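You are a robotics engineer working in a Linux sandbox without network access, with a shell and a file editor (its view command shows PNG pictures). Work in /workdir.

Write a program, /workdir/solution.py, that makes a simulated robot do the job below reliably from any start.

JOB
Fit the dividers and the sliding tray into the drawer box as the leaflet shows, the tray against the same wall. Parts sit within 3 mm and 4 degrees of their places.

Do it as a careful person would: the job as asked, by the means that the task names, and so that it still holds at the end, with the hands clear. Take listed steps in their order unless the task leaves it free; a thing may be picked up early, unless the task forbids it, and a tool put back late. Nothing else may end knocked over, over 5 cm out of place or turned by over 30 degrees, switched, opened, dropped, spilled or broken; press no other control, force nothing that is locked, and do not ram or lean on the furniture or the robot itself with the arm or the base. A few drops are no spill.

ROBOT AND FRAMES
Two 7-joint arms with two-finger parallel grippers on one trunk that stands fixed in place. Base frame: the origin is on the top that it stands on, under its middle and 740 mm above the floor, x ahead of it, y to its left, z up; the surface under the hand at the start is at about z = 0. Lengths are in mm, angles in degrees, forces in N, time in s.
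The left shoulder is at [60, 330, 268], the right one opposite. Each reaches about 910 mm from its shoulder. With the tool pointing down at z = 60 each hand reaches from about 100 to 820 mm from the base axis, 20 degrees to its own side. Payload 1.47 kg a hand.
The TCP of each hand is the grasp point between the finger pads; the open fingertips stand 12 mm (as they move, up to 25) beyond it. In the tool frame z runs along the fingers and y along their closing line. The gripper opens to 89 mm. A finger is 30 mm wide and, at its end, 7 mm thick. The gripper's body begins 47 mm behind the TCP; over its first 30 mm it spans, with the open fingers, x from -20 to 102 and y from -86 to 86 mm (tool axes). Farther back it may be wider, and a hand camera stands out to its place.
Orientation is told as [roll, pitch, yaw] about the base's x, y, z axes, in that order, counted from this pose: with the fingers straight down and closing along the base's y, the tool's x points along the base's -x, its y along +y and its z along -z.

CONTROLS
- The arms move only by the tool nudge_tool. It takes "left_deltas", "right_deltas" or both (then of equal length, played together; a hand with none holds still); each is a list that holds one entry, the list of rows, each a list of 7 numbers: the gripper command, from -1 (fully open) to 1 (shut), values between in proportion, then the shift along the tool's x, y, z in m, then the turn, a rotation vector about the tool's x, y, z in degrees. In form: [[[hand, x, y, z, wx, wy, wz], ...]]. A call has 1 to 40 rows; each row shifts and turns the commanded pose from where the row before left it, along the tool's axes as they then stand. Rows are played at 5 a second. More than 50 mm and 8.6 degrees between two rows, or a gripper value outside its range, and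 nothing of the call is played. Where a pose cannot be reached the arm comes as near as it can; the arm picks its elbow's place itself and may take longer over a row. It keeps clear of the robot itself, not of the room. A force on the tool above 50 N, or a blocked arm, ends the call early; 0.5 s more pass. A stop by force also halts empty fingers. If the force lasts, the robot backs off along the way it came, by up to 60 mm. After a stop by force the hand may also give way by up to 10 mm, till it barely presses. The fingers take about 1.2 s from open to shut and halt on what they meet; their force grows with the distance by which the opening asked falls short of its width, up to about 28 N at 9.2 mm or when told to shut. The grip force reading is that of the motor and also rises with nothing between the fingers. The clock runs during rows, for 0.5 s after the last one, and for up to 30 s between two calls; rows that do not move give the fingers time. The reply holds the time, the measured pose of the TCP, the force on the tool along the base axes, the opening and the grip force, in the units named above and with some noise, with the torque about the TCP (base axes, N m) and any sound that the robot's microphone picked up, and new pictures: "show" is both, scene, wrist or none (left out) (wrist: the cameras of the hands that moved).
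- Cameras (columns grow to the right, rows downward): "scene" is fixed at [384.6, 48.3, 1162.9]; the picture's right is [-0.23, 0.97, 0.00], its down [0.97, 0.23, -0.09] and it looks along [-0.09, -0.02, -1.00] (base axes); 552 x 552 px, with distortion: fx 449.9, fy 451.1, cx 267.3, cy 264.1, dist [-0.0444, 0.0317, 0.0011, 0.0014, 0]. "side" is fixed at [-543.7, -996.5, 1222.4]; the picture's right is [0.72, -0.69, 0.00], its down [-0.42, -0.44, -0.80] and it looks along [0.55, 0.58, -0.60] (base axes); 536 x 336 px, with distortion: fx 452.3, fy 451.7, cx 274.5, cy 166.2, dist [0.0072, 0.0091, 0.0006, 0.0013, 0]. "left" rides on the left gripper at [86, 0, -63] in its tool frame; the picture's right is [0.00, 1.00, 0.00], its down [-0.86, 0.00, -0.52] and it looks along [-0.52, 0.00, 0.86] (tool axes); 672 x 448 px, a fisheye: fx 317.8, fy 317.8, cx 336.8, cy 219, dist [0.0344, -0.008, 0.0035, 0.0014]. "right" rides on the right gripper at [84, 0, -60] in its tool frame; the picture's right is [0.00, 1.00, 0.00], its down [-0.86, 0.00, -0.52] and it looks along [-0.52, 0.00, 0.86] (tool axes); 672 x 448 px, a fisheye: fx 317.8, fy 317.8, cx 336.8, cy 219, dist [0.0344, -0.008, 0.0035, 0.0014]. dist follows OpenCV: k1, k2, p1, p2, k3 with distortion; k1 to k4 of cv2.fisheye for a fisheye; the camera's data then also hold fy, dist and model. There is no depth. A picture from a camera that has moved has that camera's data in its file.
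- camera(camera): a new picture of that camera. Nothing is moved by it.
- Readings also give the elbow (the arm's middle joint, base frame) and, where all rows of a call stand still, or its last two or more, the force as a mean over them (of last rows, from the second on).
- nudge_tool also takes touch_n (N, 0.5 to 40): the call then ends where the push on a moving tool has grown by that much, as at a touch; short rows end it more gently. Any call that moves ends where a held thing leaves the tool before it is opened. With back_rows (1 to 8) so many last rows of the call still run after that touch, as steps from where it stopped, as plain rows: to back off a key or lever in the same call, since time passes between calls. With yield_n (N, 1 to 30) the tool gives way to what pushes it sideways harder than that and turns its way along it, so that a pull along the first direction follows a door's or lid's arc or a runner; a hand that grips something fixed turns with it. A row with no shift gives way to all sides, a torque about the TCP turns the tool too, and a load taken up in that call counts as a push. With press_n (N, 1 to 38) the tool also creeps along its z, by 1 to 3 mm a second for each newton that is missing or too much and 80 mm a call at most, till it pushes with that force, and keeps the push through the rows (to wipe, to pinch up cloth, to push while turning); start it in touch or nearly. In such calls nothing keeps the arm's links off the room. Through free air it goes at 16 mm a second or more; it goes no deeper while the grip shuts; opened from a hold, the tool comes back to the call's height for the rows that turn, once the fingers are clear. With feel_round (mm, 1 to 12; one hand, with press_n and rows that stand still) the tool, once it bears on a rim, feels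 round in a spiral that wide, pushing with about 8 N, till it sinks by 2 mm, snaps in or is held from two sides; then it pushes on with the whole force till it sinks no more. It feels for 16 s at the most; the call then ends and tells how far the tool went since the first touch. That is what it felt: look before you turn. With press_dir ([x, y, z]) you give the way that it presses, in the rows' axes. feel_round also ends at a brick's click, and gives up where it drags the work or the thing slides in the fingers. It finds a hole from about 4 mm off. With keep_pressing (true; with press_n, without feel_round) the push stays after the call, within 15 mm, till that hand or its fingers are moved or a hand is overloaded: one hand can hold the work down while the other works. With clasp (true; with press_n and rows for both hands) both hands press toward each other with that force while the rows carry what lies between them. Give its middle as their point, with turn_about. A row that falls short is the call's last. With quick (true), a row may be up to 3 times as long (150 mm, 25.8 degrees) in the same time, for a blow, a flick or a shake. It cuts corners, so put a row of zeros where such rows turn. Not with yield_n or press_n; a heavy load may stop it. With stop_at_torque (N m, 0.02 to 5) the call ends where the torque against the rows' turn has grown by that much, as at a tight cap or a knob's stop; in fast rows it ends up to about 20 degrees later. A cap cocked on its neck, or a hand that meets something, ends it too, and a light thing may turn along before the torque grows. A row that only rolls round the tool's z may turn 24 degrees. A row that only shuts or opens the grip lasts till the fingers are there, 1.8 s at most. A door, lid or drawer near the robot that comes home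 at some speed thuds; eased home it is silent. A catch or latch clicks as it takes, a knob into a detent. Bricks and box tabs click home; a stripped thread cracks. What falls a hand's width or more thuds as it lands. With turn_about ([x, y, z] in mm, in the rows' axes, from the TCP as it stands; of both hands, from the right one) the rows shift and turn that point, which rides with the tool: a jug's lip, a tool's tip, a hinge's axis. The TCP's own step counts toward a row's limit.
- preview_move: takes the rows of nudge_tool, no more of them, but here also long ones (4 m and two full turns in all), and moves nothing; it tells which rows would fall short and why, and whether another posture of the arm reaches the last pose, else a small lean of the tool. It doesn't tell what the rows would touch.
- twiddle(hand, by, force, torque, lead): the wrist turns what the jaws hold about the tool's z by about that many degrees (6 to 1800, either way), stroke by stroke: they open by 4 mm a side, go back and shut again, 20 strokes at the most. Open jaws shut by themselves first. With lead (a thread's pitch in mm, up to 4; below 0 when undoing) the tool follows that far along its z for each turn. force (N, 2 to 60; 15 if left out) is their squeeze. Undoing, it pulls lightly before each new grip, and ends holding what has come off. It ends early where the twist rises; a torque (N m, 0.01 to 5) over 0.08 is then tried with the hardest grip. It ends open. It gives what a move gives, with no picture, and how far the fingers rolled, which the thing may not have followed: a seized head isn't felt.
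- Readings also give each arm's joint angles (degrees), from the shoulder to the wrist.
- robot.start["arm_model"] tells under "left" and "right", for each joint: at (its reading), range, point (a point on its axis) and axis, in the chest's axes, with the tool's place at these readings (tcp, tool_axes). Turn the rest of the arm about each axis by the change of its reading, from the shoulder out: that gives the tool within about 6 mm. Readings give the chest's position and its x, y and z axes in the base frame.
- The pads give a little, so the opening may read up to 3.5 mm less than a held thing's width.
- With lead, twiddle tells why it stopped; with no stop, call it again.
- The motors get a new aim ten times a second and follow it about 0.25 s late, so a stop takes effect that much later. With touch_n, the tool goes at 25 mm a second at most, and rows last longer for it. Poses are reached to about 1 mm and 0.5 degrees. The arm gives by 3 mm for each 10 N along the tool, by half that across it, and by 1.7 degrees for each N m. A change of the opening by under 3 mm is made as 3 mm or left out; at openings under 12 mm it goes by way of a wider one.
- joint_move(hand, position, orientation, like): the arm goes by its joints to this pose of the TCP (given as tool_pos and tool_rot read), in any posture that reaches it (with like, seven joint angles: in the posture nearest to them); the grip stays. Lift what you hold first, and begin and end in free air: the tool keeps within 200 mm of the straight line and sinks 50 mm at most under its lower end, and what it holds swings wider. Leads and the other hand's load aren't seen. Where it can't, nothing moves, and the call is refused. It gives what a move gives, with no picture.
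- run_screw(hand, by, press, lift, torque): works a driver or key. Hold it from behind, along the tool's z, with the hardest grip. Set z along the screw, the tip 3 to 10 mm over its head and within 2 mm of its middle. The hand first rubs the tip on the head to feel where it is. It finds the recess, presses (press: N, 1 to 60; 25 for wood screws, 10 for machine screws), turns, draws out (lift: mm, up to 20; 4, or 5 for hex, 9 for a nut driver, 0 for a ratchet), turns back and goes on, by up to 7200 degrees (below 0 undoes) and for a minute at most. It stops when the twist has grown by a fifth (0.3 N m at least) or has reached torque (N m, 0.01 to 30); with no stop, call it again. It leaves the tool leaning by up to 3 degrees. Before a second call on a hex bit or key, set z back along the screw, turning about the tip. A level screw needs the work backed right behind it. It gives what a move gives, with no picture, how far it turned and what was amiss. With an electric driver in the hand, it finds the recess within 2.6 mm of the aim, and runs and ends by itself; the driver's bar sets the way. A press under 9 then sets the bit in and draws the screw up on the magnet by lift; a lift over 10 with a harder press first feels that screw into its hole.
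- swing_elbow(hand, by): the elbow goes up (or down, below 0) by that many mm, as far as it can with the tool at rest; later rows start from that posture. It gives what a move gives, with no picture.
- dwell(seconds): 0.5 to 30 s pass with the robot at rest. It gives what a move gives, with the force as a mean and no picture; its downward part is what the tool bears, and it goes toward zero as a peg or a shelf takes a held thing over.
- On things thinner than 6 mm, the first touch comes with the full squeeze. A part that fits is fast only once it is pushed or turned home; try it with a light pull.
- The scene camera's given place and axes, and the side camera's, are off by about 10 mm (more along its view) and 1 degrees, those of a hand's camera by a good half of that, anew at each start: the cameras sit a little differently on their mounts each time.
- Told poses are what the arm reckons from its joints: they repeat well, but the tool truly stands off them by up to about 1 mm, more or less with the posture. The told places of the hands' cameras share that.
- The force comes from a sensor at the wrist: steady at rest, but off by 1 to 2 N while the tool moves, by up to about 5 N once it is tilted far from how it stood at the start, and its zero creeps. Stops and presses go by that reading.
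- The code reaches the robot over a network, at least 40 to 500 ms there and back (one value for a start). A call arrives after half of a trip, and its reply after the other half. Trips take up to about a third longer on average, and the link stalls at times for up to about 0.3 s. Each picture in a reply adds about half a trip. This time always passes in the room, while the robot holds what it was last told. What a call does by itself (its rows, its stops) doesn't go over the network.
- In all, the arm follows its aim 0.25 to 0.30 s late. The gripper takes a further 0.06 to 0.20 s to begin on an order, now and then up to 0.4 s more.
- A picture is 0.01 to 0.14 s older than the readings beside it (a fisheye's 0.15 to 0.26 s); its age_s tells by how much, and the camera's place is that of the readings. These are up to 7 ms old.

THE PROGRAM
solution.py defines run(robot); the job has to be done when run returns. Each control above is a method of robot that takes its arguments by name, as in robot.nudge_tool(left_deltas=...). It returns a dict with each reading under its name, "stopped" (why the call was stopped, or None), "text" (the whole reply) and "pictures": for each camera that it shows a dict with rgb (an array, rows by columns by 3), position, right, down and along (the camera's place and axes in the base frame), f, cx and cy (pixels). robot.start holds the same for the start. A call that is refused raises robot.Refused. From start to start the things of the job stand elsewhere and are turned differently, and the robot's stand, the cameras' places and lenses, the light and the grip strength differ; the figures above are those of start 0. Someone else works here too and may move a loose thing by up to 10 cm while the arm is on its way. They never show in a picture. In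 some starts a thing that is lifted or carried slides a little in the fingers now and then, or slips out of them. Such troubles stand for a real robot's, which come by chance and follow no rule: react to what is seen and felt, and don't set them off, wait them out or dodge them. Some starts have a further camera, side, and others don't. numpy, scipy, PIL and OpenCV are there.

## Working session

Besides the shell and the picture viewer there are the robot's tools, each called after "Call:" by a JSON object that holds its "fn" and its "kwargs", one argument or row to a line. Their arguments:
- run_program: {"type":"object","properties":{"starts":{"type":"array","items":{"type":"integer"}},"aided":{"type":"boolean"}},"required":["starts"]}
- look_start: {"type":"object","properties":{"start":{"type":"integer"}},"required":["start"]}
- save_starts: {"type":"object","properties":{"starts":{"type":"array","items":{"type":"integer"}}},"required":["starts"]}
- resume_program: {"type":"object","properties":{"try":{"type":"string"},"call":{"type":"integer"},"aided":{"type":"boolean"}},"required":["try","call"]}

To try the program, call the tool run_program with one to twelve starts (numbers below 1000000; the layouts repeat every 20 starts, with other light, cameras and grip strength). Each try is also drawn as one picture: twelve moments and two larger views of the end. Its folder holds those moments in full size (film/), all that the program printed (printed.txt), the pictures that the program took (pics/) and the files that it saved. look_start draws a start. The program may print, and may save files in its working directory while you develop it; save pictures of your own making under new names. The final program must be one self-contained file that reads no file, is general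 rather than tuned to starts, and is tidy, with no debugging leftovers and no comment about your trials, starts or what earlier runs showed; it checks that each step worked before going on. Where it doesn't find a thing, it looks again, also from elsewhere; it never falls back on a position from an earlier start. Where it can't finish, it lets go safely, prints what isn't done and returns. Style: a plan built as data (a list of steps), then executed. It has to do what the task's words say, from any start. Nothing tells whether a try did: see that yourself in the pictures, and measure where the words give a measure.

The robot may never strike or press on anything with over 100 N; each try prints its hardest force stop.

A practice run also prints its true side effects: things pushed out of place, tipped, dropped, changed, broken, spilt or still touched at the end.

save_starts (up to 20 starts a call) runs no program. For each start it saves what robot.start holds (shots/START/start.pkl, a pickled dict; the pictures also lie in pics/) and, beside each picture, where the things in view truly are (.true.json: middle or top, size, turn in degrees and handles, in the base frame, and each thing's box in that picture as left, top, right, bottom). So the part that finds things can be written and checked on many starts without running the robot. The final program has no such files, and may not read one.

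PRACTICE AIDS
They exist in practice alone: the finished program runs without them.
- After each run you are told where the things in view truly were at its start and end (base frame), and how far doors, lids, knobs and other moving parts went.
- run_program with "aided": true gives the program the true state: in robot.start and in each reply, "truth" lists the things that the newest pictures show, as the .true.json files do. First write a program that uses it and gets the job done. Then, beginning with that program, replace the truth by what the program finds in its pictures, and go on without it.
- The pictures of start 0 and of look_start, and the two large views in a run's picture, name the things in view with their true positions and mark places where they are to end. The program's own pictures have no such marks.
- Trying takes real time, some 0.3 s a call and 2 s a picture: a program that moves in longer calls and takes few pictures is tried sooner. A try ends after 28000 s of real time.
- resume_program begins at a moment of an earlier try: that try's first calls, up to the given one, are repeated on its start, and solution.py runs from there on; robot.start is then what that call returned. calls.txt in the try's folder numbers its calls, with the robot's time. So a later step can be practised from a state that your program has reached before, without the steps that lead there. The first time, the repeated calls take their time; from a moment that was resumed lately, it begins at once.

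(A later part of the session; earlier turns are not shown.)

Call:
{"fn": "run_program", "kwargs": {
  "starts": [215,211]
}}

```text
start 215: the program ran to its end; ended at 635 s after 389 calls; force stops 0; side effects: none; picture: runs/027_start215/film.png
truly, at the start (base frame, mm): long divider middle [371.0, 393.0, 35.0], turned 0.0 degrees; long divider middle [371.0, 501.0, 35.0], turned 0.0 degrees; cross divider middle [371.0, 321.0, 35.0], turned 0.0 degrees; cross divider middle [371.0, 357.0, 35.0], turned 0.0 degrees; cross divider middle [371.0, 429.0, 35.0], turned 0.0 degrees; cross divider middle [371.0, 465.0, 35.0], turned 0.0 degrees; sliding tray middle [371.0, -121.0, 30.0], turned -90.0 degrees; tray divider middle [301.0, -214.0, 27.0], turned 0.0 degrees; tray divider middle [441.0, -214.0, 27.0], turned 0.0 degrees; tray divider middle [371.0, -254.0, 27.0], turned 0.0 degrees; drawer leaflet middle [652.0, -172.0, 133.0], turned -93.0 degrees; drawer box middle [371.0, 124.0, 62.0], turned -90.0 degrees; drawer kit board middle [371.0, 124.0, 13.0], turned -90.0 degrees; carton leaflet middle [676.0, 295.0, 133.0], turned 90.0 degrees
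truly, at the end (base frame, mm): long divider middle [341.0, 124.0, 43.0], turned -90.0 degrees; long divider middle [421.0, 124.0, 43.0], turned -90.0 degrees; cross divider middle [381.0, 208.0, 43.0], turned 0.0 degrees; cross divider middle [381.0, 40.0, 43.0], turned 0.0 degrees; cross divider middle [381.0, 96.0, 43.0], turned 0.0 degrees; cross divider middle [381.0, 152.0, 43.0], turned 0.0 degrees; sliding tray middle [381.0, 212.0, 83.0], turned -90.0 degrees; tray divider middle [381.0, 213.0, 85.0], turned 90.0 degrees; tray divider middle [323.0, 213.0, 85.0], turned 90.0 degrees; tray divider middle [439.0, 213.0, 85.0], turned 90.0 degrees; drawer box middle [372.0, 124.0, 62.0], turned -90.0 degrees; drawer kit board middle [371.0, 124.0, 13.0], turned -90.0 degrees; carton leaflet middle [676.0, 295.0, 133.0], turned 90.0 degrees
Trouble: the part slipped out of the fingers
Trouble: the part slipped out of the fingers
Trouble: the part slipped out of the fingers
Done: each part was felt or seen to be in its place.

clock 635.5

start 211: the program ran to its end; ended at 576 s after 318 calls; force stops 0; side effects: none; picture: runs/027_start211/film.png
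truly, at the start (base frame, mm): long divider middle [371.0, 293.0, 35.0], turned 0.0 degrees; long divider middle [371.0, 401.0, 35.0], turned 0.0 degrees; cross divider middle [371.0, 221.0, 35.0], turned 0.0 degrees; cross divider middle [371.0, 257.0, 35.0], turned 0.0 degrees; cross divider middle [371.0, 329.0, 35.0], turned 0.0 degrees; cross divider middle [371.0, 365.0, 35.0], turned 0.0 degrees; sliding tray middle [371.0, -221.0, 30.0], turned -90.0 degrees; tray divider middle [301.0, -314.0, 27.0], turned 0.0 degrees; tray divider middle [441.0, -314.0, 27.0], turned 0.0 degrees; tray divider middle [371.0, -354.0, 27.0], turned 0.0 degrees; drawer box middle [371.0, 24.0, 62.0], turned -90.0 degrees; drawer kit board middle [371.0, 24.0, 13.0], turned -90.0 degrees; drawer leaflet middle [652.0, -325.0, 133.0], turned -92.0 degrees; carton leaflet middle [676.0, 195.0, 133.0], turned 90.0 degrees
truly, at the end (base frame, mm): long divider middle [341.0, 24.0, 43.0], turned -90.0 degrees; long divider middle [421.0, 24.0, 43.0], turned -90.0 degrees; cross divider middle [381.0, 108.0, 43.0], turned 0.0 degrees; cross divider middle [381.0, -60.0, 43.0], turned 0.0 degrees; cross divider middle [381.0, -4.0, 43.0], turned 0.0 degrees; cross divider middle [381.0, 52.0, 43.0], turned 0.0 degrees; sliding tray middle [382.0, 112.0, 83.0], turned -90.0 degrees; tray divider middle [324.0, 113.0, 85.0], turned 90.0 degrees; tray divider middle [382.0, 113.0, 85.0], turned 90.0 degrees; tray divider middle [440.0, 113.0, 85.0], turned 90.0 degrees; drawer leaflet middle [652.0, -325.0, 133.0], turned -92.0 degrees
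Done: each part was felt or seen to be in its place.

clock 575.5
```

```bash
cd /workdir && ls && wc -l src/* && cat build.py && cat exp.py
```

```text
base.py
build.py
dd.py
ds.py
ds8.py
ex
exp.py
f1.py
f10.py
f11.py
f2.py
f3.py
f4.py
f5.py
f6.py
f7.py
f8.py
f9.py
fit0.py
g1.py
g2.py
g3.py
g4.py
h1.py
h2.py
h3.py
h4.py
h5.py
h6.py
h7.py
lib.py
mont.py
pics
proto_aided.py
runs
shots
solution.py
src
src_011
src_012
src_013
src_014
src_016
src_022
src_024
src_026
start0
summ.py
sv.py
t1.py
t10.py
t11.py
t2.py
t3.py
t4.py
t5.py
t6.py
t7.py
t8.py
t9.py
tmp
vt.py
   54 src/a_head.py
  140 src/b_geom.py
  182 src/c_vision.py
  211 src/d_loose.py
   86 src/e_grips.py
  136 src/f_arm.py
  544 src/g_job.py
   54 src/z_dev.py
 1407 total
import sys,glob
final='final' in sys.argv
out=''
for f in sorted(glob.glob('/workdir/src/[a-y]_*.py'))+([] if final else ['/workdir/src/z_dev.py']):
    out+=''.join(l for l in open(f) if not (final and l.rstrip().endswith('#dev')))
open('/workdir/solution.py','w').write(out.rstrip()+'\n')
compile(out,'solution.py','exec'); print(len(out.split('\n')),'lines')
import sys,glob
src=''.join(open(f).read() for f in sorted(glob.glob('/workdir/src/*.py')))
open('/workdir/solution.py','w').write(src+open(sys.argv[1]).read())
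```

```bash
cd /workdir && cat src/a_head.py src/b_geom.py src/c_vision.py
```

```text
"""Fit the dividers and the sliding tray into the drawer box, as the leaflet shows.

Lengths are in mm, angles in degrees. A pose is [x, y, z, roll, pitch, yaw] in the base frame: of
a hand's TCP, or of the middle of a thing's top. A part's own x runs along its length; a hand's own
x points away from its camera, its y along the closing line and its z from the fingers to the wrist.
"""
from collections import namedtuple
from itertools import product

import cv2
import numpy as np
from scipy.ndimage import gaussian_filter, map_coordinates
from scipy.spatial.transform import Rotation

# ---------------------------------------------------------------- the kit and the plan

BOARD_TOP = 12.0
BOX_DEPTH, BOX_WIDTH, BOX_WALL, BOX_HEIGHT, BOX_FLOOR = 240.0, 280.0, 12.0, 92.0, 8.0
LONG_GROOVES = (-40.0, 40.0)
CROSS_GROOVES = (-84.0, -28.0, 28.0, 84.0)
TRAY_GROOVES = (-58.5, 0.0, 58.5)
TRAY_SIDE, TRAY_END, TRAY_FLOOR = 8.0, 5.0, 5.0

# stir: how far a part may be rubbed along its length; touch: the push (N) it takes without turning in the grip
Part = namedtuple("Part", "name length width height stir touch", defaults=(0, 0))
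LONG = Part("long divider", 288.0, 6.0, 45.0, 2.1, 2.4)
CROSS = Part("cross divider", 248.0, 6.0, 45.0, 2.1, 2.6)
TRAY = Part("sliding tray", 234.0, 104.0, 36.0, 3.0, 3.0)
SHORT = Part("tray divider", 93.0, 6.0, 30.0, 1.8, 4.0)
BOX = Part("box", BOX_DEPTH + 2 * BOX_WALL, BOX_WIDTH + 2 * BOX_WALL, BOX_HEIGHT)
WALLS = {BOX: (BOX_WALL, BOX_WALL, BOX_FLOOR), TRAY: (TRAY_END, TRAY_SIDE, TRAY_FLOOR)}

# What stands fixed round the box, each with the middle of its top as seen from the middle of the rim.
FIXTURES = [
    (BOX, (0, 0, 0)),
    (Part("drawer front", 20, 320, 100), (-142, 0, 8)),
    (Part("board", 320, 820, BOARD_TOP), (-10, 0, -BOX_HEIGHT)),
    (Part("table", 900, 1500, 30), (0, 0, -BOX_HEIGHT - BOARD_TOP)),
    (Part("leaflets", 150, 1500, 270), (265, 0, 166)),
]

# The leaflet's steps. A place is (x, y, yaw) in the host: the box's x points to its back and its
# y to its left wall, as seen from the drawer front.
Step = namedtuple("Step", "action part host place")
TRAY_STEP = Step("install", TRAY, "box", (0.0, (BOX_WIDTH - TRAY.width) / 2, 0.0))
PLAN = [
    *[Step("install", LONG, "box", (x, 0.0, 90.0)) for x in LONG_GROOVES],
    *[Step("install", CROSS, "box", (0.0, y, 0.0)) for y in CROSS_GROOVES],
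    TRAY_STEP,
    *[Step("install", SHORT, "tray", (x, 0.0, 90.0)) for x in TRAY_GROOVES],
    TRAY_STEP._replace(action="align"),
]
ATTEMPTS, OFFERS = 10, 2


# ---------------------------------------------------------------- geometry

UP = np.array([0.0, 0.0, 1.0])


def axes(angles):
    return Rotation.from_euler("xyz", angles, degrees=True).as_matrix()


def turn(vector):
    return Rotation.from_rotvec(vector, degrees=True).as_matrix()


def pose_of(x=0.0, y=0.0, z=0.0, roll=0.0, pitch=0.0, yaw=0.0):
    return np.array([x, y, z, roll, pitch, yaw], float)


def to_base(pose, points):
    return np.asarray(points, float) @ axes(pose[3:]).T + pose[:3]


def to_local(pose, points):
    return (np.asarray(points, float) - pose[:3]) @ axes(pose[3:])


def angles_of(matrix):
    return Rotation.from_matrix(matrix).as_euler("xyz", degrees=True)


def compose(pose, local):
    return np.concatenate([to_base(pose, local[:3]), angles_of(axes(pose[3:]) @ axes(local[3:]))])


def relative(frame, pose):
    return np.concatenate([to_local(frame, pose[:3]), angles_of(axes(frame[3:]).T @ axes(pose[3:]))])


def inverse(pose):
    return relative(pose, pose_of())


def fold(angle, period=360.0):
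    return (angle + period / 2) % period - period / 2


def at_height(pose, z):
    return pose + pose_of(z=z - pose[2])


def lean(pose):
    """How far a pose's own z is from straight up."""
    return np.degrees(np.arccos(np.clip(axes(pose[3:])[2, 2], -1, 1)))


def block(part, margin=0.0):
    """A part's body as slices along its length: the four corners of each."""
    half = part.width / 2 + margin
    return np.array([[(x, y, z) for y in (-half, half) for z in (margin, -part.height - margin)]
                     for x in np.linspace(-1, 1, 13) * (part.length / 2 + margin)])


def unit(vectors):
    return vectors / np.maximum(np.linalg.norm(vectors, axis=-1, keepdims=True), 1e-9)


def bricks(part, pose):
    """A part or the box as solid bricks, each its middle's pose and its half size."""
    half = np.array([part.length, part.width, part.height]) / 2
    middle = compose(pose, pose_of(z=-half[2]))
    if part not in WALLS:
        return [(middle, half)]
    found = []
    for axis, sign in ((0, 1), (0, -1), (1, 1), (1, -1), (2, -1)):
        along = np.arange(3) == axis
        found.append((compose(middle, pose_of(*along * sign * (half - WALLS[part][axis] / 2))),
                      np.where(along, WALLS[part][axis] / 2, half)))
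    return found


def clearance(points, world):
    """How far each point is from the nearest brick; below 0 inside one."""
    return np.min([(np.abs(to_local(middle, points)) - half).max(-1) for middle, half in world], 0)


class Outline:
    """Points on a thing's top edges, each with its edge's direction, brighter side and name."""

    def __init__(self, edges, spacing=4.0):
        rows, names = [], []
        for name, a, b, bright in edges:
            a, b, bright = (np.array([*v, 0.0][:3], float) for v in (a, b, bright))
            length = np.linalg.norm(b - a)
            count = max(3, int(length / spacing))
            rows += [(a + (b - a) * (i + 0.5) / count, (b - a) / length, bright) for i in range(count)]
            names += [name] * count
        self.points, self.along, self.bright = (np.array(column) for column in zip(*rows))
        self.names = np.array(names)


def spans(half, gaps, margin=6.0):
    """The stretches from -half to half that keep clear of the gaps."""
    cuts = [-half] + [gap + side * margin for gap in gaps for side in (-1, 1)] + [half]
    return list(zip(cuts[::2], cuts[1::2]))


def box_outline():
    x, y, edges = BOX_DEPTH / 2, BOX_WIDTH / 2, []
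    for s in (1, -1):
        edges += [("end", (s * x, a), (s * x, b), (s, 0)) for a, b in spans(y - 4, CROSS_GROOVES)]
        edges += [("side", (a, s * y), (b, s * y), (0, s)) for a, b in spans(x - 4, LONG_GROOVES)]
        edges += [("side", (4 - x, s * (y + BOX_WALL)), (x + 6, s * (y + BOX_WALL)), (0, -s))]
    return Outline(edges + [("end", (x + BOX_WALL, -y), (x + BOX_WALL, y), (-1, 0))], 5.0)


def tray_outline(outside):
    x, y, edges = TRAY.length / 2, TRAY.width / 2, []
    xi, yi = x - TRAY_END, y - TRAY_SIDE
    for s in (1, -1):
        edges += [("side", (a, s * yi), (b, s * yi), (0, s)) for a, b in spans(xi - 3, TRAY_GROOVES)]
        edges += [("end", (s * xi, 3 - yi), (s * xi, yi - 3), (s, 0))]
        if outside:
            edges += [("side", (2 - x, s * y), (x - 2, s * y), (0, -s)),
                      ("end", (s * x, 2 - y), (s * x, y - 2), (-s, 0))]
    return Outline(edges)


def divider_outline(part):
    x, y, edges = part.length / 2, part.width / 2, []
    for s in (1, -1):
        edges += [("side", (a, s * y), (b, s * y), (0, -s))
                  for a, b in spans(x - 2, CROSS_GROOVES if part is LONG else ())]
        edges += [("end", (s * x, -y / 2), (s * x, y / 2), (-s, 0))]
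    return Outline(edges)


BOX_RIM = box_outline()
TRAY_INSIDE = tray_outline(outside=False)
OUTLINES = {TRAY: tray_outline(outside=True), **{p: divider_outline(p) for p in (LONG, CROSS, SHORT)}}


# ---------------------------------------------------------------- vision

MOUNT_DOUBT = np.array([6.0, 6.0, 10.0, 0.6, 0.6, 0.6])
Fit = namedtuple("Fit", "pose side end")


def fingertip(gap):
    """How far the fingertips stand beyond the TCP."""
    return 25.0 - 13.0 * (gap / 89.0) ** 2


class View:
    """A hand camera's picture; mount is the shared correction of that camera's told place."""

    def __init__(self, picture, mount, hand, gap):
        self.picture, self.mount = picture, mount
        u, _, vt = np.linalg.svd(np.stack([picture[k] for k in ("right", "down", "along")], 1))
        self.told_axes, self.told_place = u @ vt, np.array(picture["position"], float)
        self.rgb = gaussian_filter(picture["rgb"].astype(np.float32), (0.6, 0.6, 0))
        tone = np.maximum(picture["rgb"] @ np.float32([0.9, 0.2, -0.3]), 0)
        self.light = gaussian_filter(tone ** 3, 0.6)  # edges are blurred evenly in light, not in tone
        self.tone = np.cbrt(self.light)
        self.clear = self._clear_of_hand(hand, gap)

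    def _clear_of_hand(self, hand, gap):
        rows, columns = self.tone.shape
        clear = np.zeros((rows, columns), np.uint8)
        cv2.circle(clear, (round(self.picture["cx"]), round(self.picture["cy"])), 335, 1, -1)
        tip = -fingertip(gap) - 1
        profile = [(-1, tip), (10, tip), (17, -8), (22, 18), (-1, 44), (40 - gap / 4, 44)]
        for s in (1, -1):
            finger = np.array([(x, s * (gap / 2 + y), z) for y, z in profile for x in (-18, 18)])
            hull = cv2.convexHull(self.project(to_base(hand, finger)).astype(np.int32))
            cv2.fillConvexPoly(clear, hull, 0)
        clear[rows - 45:] = 0
        clear = cv2.erode(clear, np.ones((9, 9), np.uint8))
        clear[:3] = clear[:, :3] = clear[:, -3:] = 0
        return clear

    def hide(self, part, pose):
        """Leave out what a part at this pose covers."""
        slices = self.project(to_base(pose, block(part, 2.0))).astype(np.int32)
        for pair in zip(slices, slices[1:]):
            cv2.fillConvexPoly(self.clear, cv2.convexHull(np.concatenate(pair)), 0)
        return self

    def place(self):
        return self.told_place + self.told_axes @ self.mount[:3]

    def project(self, points):
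        local = (points - self.place()) @ (self.told_axes @ turn(self.mount[3:]))
        radius = np.maximum(np.hypot(local[..., 0], local[..., 1]), 1e-9)
        angle = np.arctan2(radius, local[..., 2])
        scale = angle * np.polyval([*self.picture["dist"][::-1], 1.0], angle ** 2) / radius
        focal, middle = ([self.picture[k] for k in pair] for pair in (("f", "fy"), ("cx", "cy")))
        return local[..., :2] * scale[..., None] * focal + middle

    def shows(self, pixels):
        top = np.array(self.clear.shape[::-1]) - 1
        index = np.clip(np.round(pixels), 0, top).astype(int)
        return self.clear[index[..., 1], index[..., 0]] > 0

    def colours(self, points):
        pixels = self.project(points)
        index = np.round(pixels[self.shows(pixels)]).astype(int)
        return self.rgb[index[:, 1], index[:, 0]]

    def find_edges(self, outline, pose, reach):
        """Per outline point: the best dark-to-bright step within reach (px), its normal, and
        whether the point is in view and a step was found."""
        pixels = self.project(to_base(pose, outline.points))
        along = self.project(to_base(pose, outline.points + outline.along)) - pixels
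        along /= np.linalg.norm(along, axis=1, keepdims=True)
        normal = along[:, ::-1] * [-1, 1]
        bright = self.project(to_base(pose, outline.points + outline.bright)) - pixels
        normal *= np.sign((normal * bright).sum(1, keepdims=True))
        steps = np.arange(-reach - 1, reach + 1.01, 0.25)
        probe = pixels[:, None] + steps[:, None] * normal[:, None]
        light = sum(map_coordinates(self.light, (probe + k * along[:, None]).T[::-1], order=1, mode="nearest").T
                    for k in (-1, 0, 1)) / 3
        tone, each = np.cbrt(light), np.arange(len(pixels))
        contrast, slope = tone[:, 4:] - tone[:, :-4], light[:, 4:] - light[:, :-4]
        close = np.abs(np.arange(slope.shape[1]) - contrast.argmax(1)[:, None] - 2) <= 4
        peak = np.where(close, slope, -np.inf).argmax(1)
        inner = np.clip(peak, 2, slope.shape[1] - 3)
        before, top, after = (slope[each, inner + k] for k in (-2, 0, 2))
        offset = steps[inner + 2] + np.clip((before - after) / np.minimum(before - 2 * top + after, -1e-6) / 4, -0.5, 0.5)
        seen = self.shows(pixels)
        found = seen & (peak == inner) & (contrast[each, inner] > 1.5 + 0.012 * tone[each, inner])
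        return pixels + offset[:, None] * normal, normal, seen, found


def misses(view, outline, pose, edges):
    target, normal, _, found = edges
    return ((view.project(to_base(pose, outline.points[found])) - target[found]) * normal[found]).sum(1)


def agreement(views, outline, pose, within=1.0):
    """The share of the side points and of the end points in view that lie on a real edge."""
    seen, hit = [], []
    for view in views:
        edges = view.find_edges(outline, pose, 3)
        near = edges[3].copy()
        near[edges[3]] = np.abs(misses(view, outline, pose, edges)) < within
        seen.append(edges[2])
        hit.append(near)
    seen, hit = np.sum(seen, 0), np.sum(hit, 0)
    return [hit[outline.names == name].sum() / max(seen[outline.names == name].sum(), 2) for name in ("side", "end")]


def hue(views, outline, pose):
    """Green over red on the top that an outline bounds: lower for dark wood than for pale wood."""
    colours = np.concatenate([view.colours(to_base(pose, outline.points + 3 * outline.bright)) for view in views])
    return np.median((colours[:, 1] + 1) / (colours[:, 0] + 1)) if len(colours) else np.nan


def fit(views, outline, pose, doubt=(9, 9, 0, 0, 0, 5), reaches=(8, 5, 3, 2), sightings=None):
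    """Lay an outline on the edges in the views; the pose may change about as much as its doubt allows.
    With sightings (the pose as each view alone tells it) the camera's mount is corrected as well."""
    mount = views[0].mount
    values, prior = np.concatenate([pose, mount]), np.concatenate([pose, np.zeros(6)])
    doubt = np.concatenate([doubt, MOUNT_DOUBT * bool(sightings)])
    free = np.flatnonzero(doubt)

    def residuals(trial):
        mount[:] = trial[6:]
        return np.concatenate([misses(view, outline, trial[:6], e) for view, e in zip(views, edges)])

    for reach in reaches:
        if sightings:
            edges = [view.find_edges(outline, seen, 2) for view, seen in zip(views, sightings)]
        else:
            edges = [view.find_edges(outline, values[:6], reach) for view in views]
        slopes = np.stack([(residuals(values + 0.01 * np.eye(12)[i]) - residuals(values)) / 0.01 for i in free], 1)
        for scale in np.geomspace(reach, max(0.3, reach / 8), 6):
            miss = residuals(values)
            weighted = slopes.T / (scale ** 2 + miss ** 2) / 8
            values[free] -= np.linalg.solve(weighted @ slopes + np.diag(doubt[free] ** -2.0),
                                            weighted @ miss + (values - prior)[free] / doubt[free] ** 2)
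        mount[:], sightings = values[6:], None
    return Fit(values[:6], *agreement(views, outline, values[:6]))


def search(views, outline, centre, reach, yaws, count=1, cell=1.5, blur=1.0):
    """The best level poses of an outline at the height of centre, within reach (x, y) of it."""
    margin = int(np.linalg.norm(outline.points, axis=1).max() / cell) + 2
    xs, ys = (centre[k] + cell * np.arange(-int(reach[k] / cell) - margin, int(reach[k] / cell) + margin + 1) for k in (0, 1))
    grid = np.stack(np.broadcast_arrays(xs[:, None], ys[None], centre[2]), -1)
    field, cover = 0.0, 0.0
    for view in views:
        pixels = view.project(grid).astype(np.float32)
        flat = np.log(cv2.remap(view.tone, pixels[..., 0], pixels[..., 1], cv2.INTER_LINEAR) + 25)
        slope = np.stack(np.gradient(gaussian_filter(flat, blur / cell), cell), -1)
        shown = view.shows(pixels)[..., None]
        field = field + shown * slope / (np.linalg.norm(slope, axis=-1, keepdims=True) + 0.06 / blur)
        cover = cover + shown
    field = (field / np.maximum(cover, 1)).astype(np.float32)
    weights = sum(share * (outline.names == name) / (outline.names == name).sum() for name, share in (("side", 0.7), ("end", 0.3)))
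    best, best_yaw = -1.0, 0.0
    for yaw in yaws:
        rot = axes([0, 0, yaw])
        cells = np.round(outline.points @ rot.T / cell).astype(int) + margin
        template = np.zeros((2 * margin + 1, 2 * margin + 1, 2), np.float32)
        np.add.at(template, (cells[:, 0], cells[:, 1]), (outline.bright @ rot.T)[:, :2] * weights[:, None])
        score = cv2.matchTemplate(field, template, cv2.TM_CCORR)
        best, best_yaw = np.maximum(best, score), np.where(score > best, yaw, best_yaw)
    poses = []
    for _ in range(count):
        i, j = np.unravel_index(best.argmax(), best.shape)
        poses.append(np.array([xs[i + margin], ys[j + margin], centre[2], 0.0, 0.0, best_yaw[i, j]]))
        local = np.abs(to_local(poses[-1], grid[margin:-margin, margin:-margin]))
        best[(local[..., 0] < margin * cell / 2) & (local[..., 1] < 5)] = -1
    return poses


def locate(views, outline, centre, reach, yaws, doubt, rises=(0,), count=1, cell=1.5, blur=1.5):
    """Fits that start from the best places of a search at some heights, the most convincing first."""
    fits = [fit(views, outline, pose, doubt) for rise in rises
            for pose in search(views, outline, centre[:3] + rise * UP, reach, yaws, count, cell, blur)]
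    return sorted(fits, key=lambda f: -(f.side + f.end / 2))
```

```bash
cd /workdir && cat src/d_loose.py src/e_grips.py
```

```text
# ---------------------------------------------------------------- vision for parts in any attitude

class Solid:
    """Points on all edges of a part, each with its edge's direction and the normals of its two faces."""

    def __init__(self, part):
        x, y, h, edges = part.length / 2, part.width / 2, part.height, []
        ex, ey, ez = np.eye(3)
        slots, slotted = {LONG: (CROSS_GROOVES, 0.0), CROSS: (LONG_GROOVES, -h)}.get(part, ((), None))
        for s in (1, -1):
            for z, up in ((0.0, ez), (-h, -ez)):
                edges += [((a, s * y, z), (b, s * y, z), s * ey, up) for a, b in spans(x, slots if z == slotted else (), 4)]
                edges += [((s * x, -y, z), (s * x, y, z), s * ex, up)]
            edges += [((k * x, s * y, 0), (k * x, s * y, -h), s * ey, k * ex) for k in (1, -1)]
            edges += [((at + k, s * y, slotted), (at + k, s * y, -h / 2), s * ey, s * ey) for at in slots for k in (-3.3, 3.3)]
            if part is TRAY:
                xi, yi = x - TRAY_END, y - TRAY_SIDE
                edges += [((-xi, s * yi, 0), (xi, s * yi, 0), ez, ez), ((s * xi, -yi, 0), (s * xi, yi, 0), ez, ez)]
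        rows = []
        for a, b, *faces in edges:
            way = np.subtract(b, a, dtype=float)
            length = np.linalg.norm(way)
            count = int(np.ceil(length / (part.length / 14 if way[0] else max(h, part.width) / 6)))
            rows += [(a + way * (i + 0.5) / count, way / length, *faces) for i in range(count)]
        self.points, self.along, *self.faces = (np.float32(column) for column in zip(*rows))
        self.lengthwise = self.along[:, 0] != 0


class Chart:
    """A view redrawn as if its camera looked straight down, so that straight edges are straight."""
    CELL, HALF, BINS = 0.6, 270.0, 16
    LAYERS = np.float32([[1, 0, -2.5], [0, 0, 2.5], [0, 1, 0]])  # red, blue, and green against red

    def __init__(self, view, centre, world):
        self.eye, self.corner = np.float32(view.place()), np.float32([*centre[:2] - self.HALF, 50])
        steps = np.arange(self.CELL, 2 * self.HALF, 3 * self.CELL)
        grid = self.corner + np.stack(np.broadcast_arrays(steps[None], steps[:, None], 0.0), -1)
        pixels = np.float32(view.project(grid))
        self.cover = np.float32(np.where(view.shows(pixels), self._known_heights(grid, world), np.inf)).repeat(3, 0).repeat(3, 1)
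        self.rgb = cv2.remap(view.rgb, cv2.resize(pixels, None, fx=3, fy=3), None, cv2.INTER_CUBIC).clip(0, 255)
        finder = cv2.createLineSegmentDetector(cv2.LSD_REFINE_ADV, scale=0.7, quant=1.0)
        layers = (self.rgb @ self.LAYERS + np.float32([0, 0, 190])).clip(0, 255).astype(np.uint8)
        ends = np.concatenate([finder.detect(layer)[0] for layer in cv2.split(layers)]).reshape(-1, 2, 2) + 0.2
        self.rgb = self.rgb.round().astype(np.uint8)
        way = ends[:, 1] - ends[:, 0]
        self.rays = np.concatenate([ends * self.CELL, np.zeros((len(ends), 2, 1))], -1) + self.corner - self.eye
        self.lengths = np.linalg.norm(way, axis=1) * self.CELL * (self.cover[self.cells(self.eye + self.rays.mean(1))] < np.inf)
        heading = np.arctan2(way[:, 1], way[:, 0]) * self.BINS / np.pi
        self.distance = np.empty((self.BINS, *self.cover.shape), np.uint8)  # to an edge of each heading, in 0.1 mm
        for k in range(self.BINS):
            drawn = np.ones(self.cover.shape, np.uint8)
            cv2.polylines(drawn, np.int32(ends[np.abs(fold(heading - k, self.BINS)) < 0.9] * 16), False, 0, shift=4)
            self.distance[k] = cv2.convertScaleAbs(cv2.distanceTransform(drawn, cv2.DIST_L2, 3), alpha=10 * self.CELL)

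    def _known_heights(self, grid, world):
        """The heights at which the rays through the grid first meet something that is known to be there."""
        rays, heights = grid - self.eye + 1e-6, np.full(grid.shape[:2], -4.0)
        for middle, half in world:
            sides = (np.multiply.outer((1, -1), half + 1.5) - to_local(middle, self.eye))[:, None, None] / (rays @ axes(middle[3:]))
            enter, leave = sides.min(0).max(-1), sides.max(0).min(-1)
            height = self.eye[2] + enter * rays[..., 2] - 4 * (middle[2] + half[2] < 25)
            heights = np.where(enter < leave, np.maximum(heights, height), heights)
        return heights

    def cells(self, points):
        rays = points - self.eye
        spots = (self.eye[:2] - self.corner[:2] + rays[..., :2] * ((self.corner[2] - self.eye[2]) / np.minimum(rays[..., 2:], -1))) / self.CELL
        index = np.clip(spots + 0.5, 0, len(self.cover) - 1).astype(np.int32)
        return index[..., 1], index[..., 0]

    def support(self, points, along, blur):
        """How well edges through these points lie on edges of the picture, and whether they are in view."""
        cells, rays = self.cells(points), points - self.eye
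        way = along[..., :2] - rays[..., :2] * (along[..., 2:] / np.minimum(rays[..., 2:], -1))
        heading = np.round(np.arctan2(way[..., 1], way[..., 0]) * (self.BINS / np.pi)).astype(np.int32) % self.BINS
        return 1 / (1 + (self.distance[(heading, *cells)] * np.float32(0.1 / blur)) ** 2), points[..., 2] > self.cover[cells]


def straight_edges(charts, shortest, longest):
    """Both ends of the straight edges in space that the charts agree on, the best first."""
    rays, found, weights = [chart.rays[chart.lengths > shortest] for chart in charts], [], []
    for i, j in zip(*np.triu_indices(len(charts), 1)):
        planes = [unit(np.cross(rays[k][:, 0], rays[k][:, 1])) for k in (i, j)]
        base = charts[j].eye - charts[i].eye
        with np.errstate(all="ignore"):
            first = rays[i][:, None] * ((planes[1] @ base)[:, None] / np.einsum("aek,bk->abe", rays[i], planes[1]))[..., None]
            second = base + rays[j] * (-(planes[0] @ base)[:, None, None] / np.einsum("bek,ak->abe", rays[j], planes[0]))[..., None]
            along = unit(first[:, :, 1] - first[:, :, 0])
            ranges = np.sort([np.einsum("abek,abk->abe", ends - first[:, :, :1], along) for ends in (first, second)])
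            low, high = ranges[..., 0].max(0), ranges[..., 1].min(0)
            ends = charts[i].eye + first[:, :, :1] + np.stack([low, high], -1)[..., None] * along[:, :, None]
            ends = ends[(high - low > shortest) & (high - low < longest) & (np.abs(planes[0] @ planes[1].T) < 0.99)
                        & (np.abs(along[..., 2]) < 0.998) & (np.abs(ends[..., 2] - 80) < 85).all(-1)]
        for some in np.array_split(np.float32(ends), 8):
            way = some[:, 1:] - some[:, :1]
            points = some[:, :1] + np.linspace(0, 1, 12, dtype=np.float32)[:, None] * way
            votes = sum(np.prod(chart.support(points, way, 1.0), 0).mean(1) for chart in charts)
            found.append(some[votes > 1.6])
            weights.append((votes * np.linalg.norm(way[:, 0], axis=1) ** 0.3)[votes > 1.6])
    ends, kept = np.concatenate(found, dtype=float)[np.argsort(-np.concatenate(weights))], []
    while len(ends) and len(kept) < 250:
        kept.append(ends[0])
        way, offsets = ends[0, 1] - ends[0, 0], ends - ends[0].mean(0)
        ends = ends[(np.linalg.norm(np.cross(offsets, unit(way)), axis=-1).max(1) > 3)
                    | (np.abs(offsets.mean(1) @ unit(way)) > np.linalg.norm(way) / 2)]
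    return np.array(kept).reshape(-1, 2, 3)


def backing(charts, solid, turns, places, blur, stretch=1.0):
    """For poses of a solid: the share of its lengthwise and of its other edges in view that the charts show."""
    turns, places, local = np.float32(turns), np.float32(places), solid.points * np.float32([stretch, 1, 1])
    points, along = local @ turns.transpose(0, 2, 1) + places[:, None], solid.along @ turns.transpose(0, 2, 1)
    hit, seen = 0.0, 0.0
    for chart in charts:
        eye = ((chart.eye - places)[:, None] @ turns)[:, 0]
        facing = np.maximum(*(eye @ face.T - (local * face).sum(1) for face in solid.faces)) > 0
        support, shown = chart.support(points, along, blur)
        hit, seen = hit + support * (shown & facing), seen + facing * (0.3 + 0.7 * shown)
    return [hit[:, kind].sum(1) / seen[:, kind].sum(1) for kind in (solid.lengthwise, ~solid.lengthwise)]


def boundedness(charts, solid, part, pose):
    """Less than 1 as far as the lengthwise edges run on beyond a part's ends, as those of the furniture do."""
    places = to_base(pose, [(s * (part.length / 2 + 22), 0, 0) for s in (1, -1)])
    return 1 - backing(charts, solid, [axes(pose[3:])] * 2, places, 1.0, 30 / part.length)[0].mean()


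def woodenness(charts, part, pose):
    """The share of a part's broad faces in view that look like one plain piece of wood."""
    grid = np.array([(x, 0, z) for x in np.linspace(-0.43, 0.43, 12) * part.length for z in np.linspace(-0.8, -0.2, 5) * part.height])
    colours = []
    for chart in charts:
        eye = to_local(pose, chart.eye)
        points = to_base(pose, grid + (0, np.sign(eye[1]) * part.width / 2, 0))
        cells = chart.cells(points)
        seen = (points[:, 2] > chart.cover[cells]) & (abs(eye[1]) - part.width / 2 > 0.2 * np.linalg.norm(eye))
        colours.append(np.log(chart.rgb[cells][seen] + 8.0))
    colours = np.concatenate(colours)
    if len(colours) < 20:
        return 0.0
    usual = np.median(colours, 0)
    odd = np.abs(np.diff(colours - usual) @ [[2, 1], [-1, 1]] / (0.12, 0.3)).max(1) > 1
    return np.mean(~odd & (colours[:, 0] > colours[:, 2] + 0.2) & (np.abs(colours - usual)[:, 0] < 0.45))


def polish(charts, solid, pose):
    """Shake a pose by less and less, keeping what fits the charts best."""
    rot, place = axes(pose[3:]), pose[:3]
    rng, size = np.random.default_rng(0), np.ptp(solid.points, axis=0)
    middle, spread = solid.points.mean(0), np.array([1, 1, 1, 115 / size[1:].max(), 115 / size[0], 115 / size[0]])
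    for blur in np.geomspace(3, 0.5, 16):
        shakes = rng.normal(size=(120, 6)) * spread * blur * rng.uniform(0, 0.9, (120, 1))
        turns = rot @ turn(shakes[:, 3:])
        places = place + rot @ middle - turns @ middle + shakes[:, :3]
        score = np.sqrt(np.prod(backing(charts, solid, turns, places, blur), 0))
        best = shakes[np.argsort(-score)[:6]].mean(0)
        rot, place = rot @ turn(best[3:]), place + rot @ (middle - turn(best[3:]) @ middle) + best[:3]
    return np.sqrt(np.prod(backing(charts, solid, [rot], [place], 1.0))), np.concatenate([place, angles_of(rot)])


def guesses(charts, solid, part):
    """Scores and poses of a part laid along each of the charts' straight edges."""
    half = np.array([0, part.width / 2, part.height / 2])
    rolls = turn(np.arange(0, 360, 150 / max(part.width, part.height))[:, None] * (1, 0, 0))
    corners, rolls = np.concatenate([rolls @ (half * (0, s, 1)) for s in (1, -1)]), np.concatenate([rolls, rolls])
    for a, b in straight_edges(charts, 30, part.length + 15):
        length, along = np.linalg.norm(b - a), unit(b - a)
        side = unit(np.cross(UP, along))
        frame = np.stack([along, side, np.cross(along, side)], 1)
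        turns, middles = frame @ rolls, (a + b) / 2 + corners @ frame.T
        score = backing(charts, solid, turns, middles + turns[..., 2] * half[2], 1.5, length / part.length)[0]
        score[middles[:, 2] - np.abs(turns[:, 2]) @ half < -5] = 0
        reach = abs(part.length - length) / 2 + 4
        for _ in range(3):
            k = score.argmax()
            shifts = np.tile(middles[k] + np.arange(-reach, reach, 2.5)[:, None] * along, (2, 1))
            flips = np.repeat([turns[k], turns[k] * (1, -1, -1)], len(shifts) // 2, 0)
            if part in (SHORT, TRAY):  # a tray divider has no top, and the tray is taken to lie open
                flips[flips[:, 2, 2] < (0 if part is SHORT else -0.3)] *= (1, -1, -1)
            places = shifts + flips[..., 2] * half[2]
            whole = np.prod(backing(charts, solid, flips, places, 2.0), 0)
            pose = np.concatenate([places[whole.argmax()], angles_of(flips[whole.argmax()])])
            yield whole.max() * boundedness(charts, solid, part, pose) ** 2, pose
            score[np.linalg.norm(middles - middles[k], axis=1) < 5] = 0


def middle_of(part, pose):
    return to_base(pose, -part.height / 2 * UP)


def stands_at(charts, part, pose):
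    return backing(charts, Solid(part), [axes(pose[3:])], [pose[:3]], 1.5)[0][0] > (0.3 if part is SHORT else 0.65)


def find_loose(charts, part, world):
    """The score and pose of the likeliest part of a kind, in any attitude, that is not in the known world."""
    def buried(pose):
        return np.mean(clearance(to_base(pose, block(part, -2.9)), world) < 0)

    solid, tried, best = Solid(part), [], (0.0, None)
    for _, pose in sorted(guesses(charts, solid, part), key=lambda guess: -guess[0]):
        if buried(pose) < 0.3 and all(np.linalg.norm(middle_of(part, pose) - middle) > 4 for middle in tried):
            tried.append(middle_of(part, pose))
            score, pose = polish(charts, solid, pose)
            score *= (1 - buried(pose)) * boundedness(charts, solid, part, pose)
            score *= 1 if part is TRAY else min(1, 0.4 + woodenness(charts, part, pose))
            best = max(best, (score, pose), key=lambda pair: pair[0])
        if len(tried) == 16:
            break
    return best


# ---------------------------------------------------------------- grips on parts in any attitude

KNUCKLES = 32.0
# side: where the part is taken; hold: the part's pose in the hand; spare: how much less deep will do
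Grip = namedtuple("Grip", "side hand hold thickness opening spare plain")


def hand_shape(gap):
    """Points on the surface of a hand with this opening."""
    half, tip, knuckle = gap / 2, -fingertip(gap), 56 + 0.3 * gap
    corners = np.array([(half, 18), (half, tip), (half + 9, tip), (half + 17, -8), (half + 22, 18),
                        (half + 22, KNUCKLES), (knuckle, KNUCKLES), (knuckle, 77)])
    profile = np.concatenate([np.linspace(a, b, int(np.linalg.norm(b - a) / 5) + 2)[1:] for a, b in zip(corners, corners[1:])])
    points = [(x * (20 if z > 20 else 15), s * y, z) for y, z in profile for s in (1, -1) for x in np.linspace(-1, 1, 5)]
    points += product(range(-104, 21, 8), range(-32, 33, 8), [46])
    points += [(48 * np.cos(a), 48 * np.sin(a), z) for a in np.arange(0, 6.2, 0.25) for z in (77, 120, 180, 250)]
    return np.array(points)


def has_room(hands, gap, world):
    shape = hand_shape(gap)
    return all(clearance(to_base(hand, shape), world).min() > 0.8 for hand in hands)


def way_in(hand):
    """The poses that a hand passes on its way to a grip, last first."""
    start = compose(hand, pose_of(z=45))
    return [hand, compose(hand, pose_of(z=20)), start, start + pose_of(z=30), start + pose_of(z=70)]


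def top_grip(part, along, wall, depth, yaw):
    """The hand's pose on a part's top edge, or on the top of one of the tray's side walls."""
    return pose_of(along, wall * (TRAY.width - TRAY_SIDE) / 2 * (part is TRAY), fingertip(0) - depth, yaw=yaw)


def second_grip(part, hold):
    """Where the other hand can take a part that is held by its edges or upside down, if anywhere."""
    first = inverse(hold)
    forward = np.sign(axes(first[3:])[0, 0])
    for way, distance in ((forward, 58), (-forward, 145)):
        if abs(first[0] + way * distance) < part.length / 2 - 3:
            return top_grip(part, first[0] + way * distance, np.sign(first[1]), 20, 90 + 90 * way)


def grips(part, pose, depth):
    """Ways to take a part, the plainest first; depth is how deep the top is best taken."""
    sides = [("top", 0, top_grip(part, 0, wall, fingertip(0), 0), (depth, 15, 9)) for wall in ((1, -1) if part is TRAY else (0,))]
    sides += [("edges", 2, pose_of(0, s * part.width / 2, -part.height / 2, -90 * s), (13, 5)) for s in (1, -1)]
    sides += [("bottom", 3, pose_of(z=-part.height, roll=180), (18, 9))] * (part is not TRAY)
    ways = []
    for side, cost, frame, depths in sides:
        thickness = part.height if side == "edges" else TRAY_SIDE if part is TRAY else part.width
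        rolls = (0,) if side == "edges" else (0, -20, 20)
        pitches = (0, -25, 25, -50, 50) if side == "top" else (0, -14, 14)
        for along, deep, yaw, roll, pitch in product(np.linspace(-0.5, 0.5, 17) * part.length, depths, (0, 180), rolls, pitches):
            ways.append((cost + abs(along) / 60 + (depths[0] - deep) / 15 + abs(roll) / 12 + abs(pitch) / 15,
                         side, frame, thickness, along, min(deep, depths[0]), yaw, roll, pitch))
    for _, side, frame, thickness, along, deep, yaw, roll, pitch in sorted(ways, key=lambda way: way[0]):
        pads, back = compose(frame, pose_of(along, 0, 4 - deep, pitch=pitch, yaw=yaw)), pose_of(z=fingertip(thickness) - 4)
        hand, hold = compose(pose, compose(compose(pads, pose_of(roll=roll)), back)), inverse(compose(pads, back))
        if lean(hand) < 52 and (side == "top" or second_grip(part, hold) is not None):
            plain = side == "top" and along == roll == pitch == 0 and lean(pose) < 3 and hold[1] < 1
            for opening in (thickness + 16, thickness + 8):
                yield Grip(side, hand, hold, thickness, opening, deep - (3 if side == "edges" else 7), plain)


def presses(part, pose):
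    """Poses of the shut fingers on top of a part's middle, the plainest first."""
    section = to_base(pose, block(part)[6])
    spot = at_height(pose_of(*section[section[:, 2] > section[:, 2].max() - 4].mean(0), yaw=pose[5]), section[:, 2].max())
    return [compose(compose(spot, pose_of(y=aside, pitch=pitch, yaw=yaw)), pose_of(z=fingertip(0)))
            for pitch, aside, yaw in product((0, 10, -10, 20, -20), (0, 7, -7, 13, -13), (90, 270, 0, 180))]


def slides(part, pose, world):
    """The free ways to slide a part across its length and then along it, the easiest first: two shifts each."""
    body, topples = to_base(pose, block(part, -2.0)), part is not TRAY and abs(fold(lean(pose), 180)) < 30
    ways = product((0, 14, -14, 21, -21, 28, -28, 42, -42, 56, -56, 80, -80), (0, 35, -35, 70, -70))
    for across, along in sorted(ways, key=lambda way: np.abs(way) @ (6 if topples else 1, 1))[1:]:
        corner, end = to_base(pose_of(yaw=pose[5]), [(0, across, 0), (along, across, 0)])
        passed = np.concatenate([np.linspace(0, corner, 20), np.linspace(corner, end, 20)])
        inside = (clearance(body + passed[:, None, None], world) < 0).sum((1, 2))
        if inside.max() == inside[0]:
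            yield pose_of(*corner), pose_of(*end)
```

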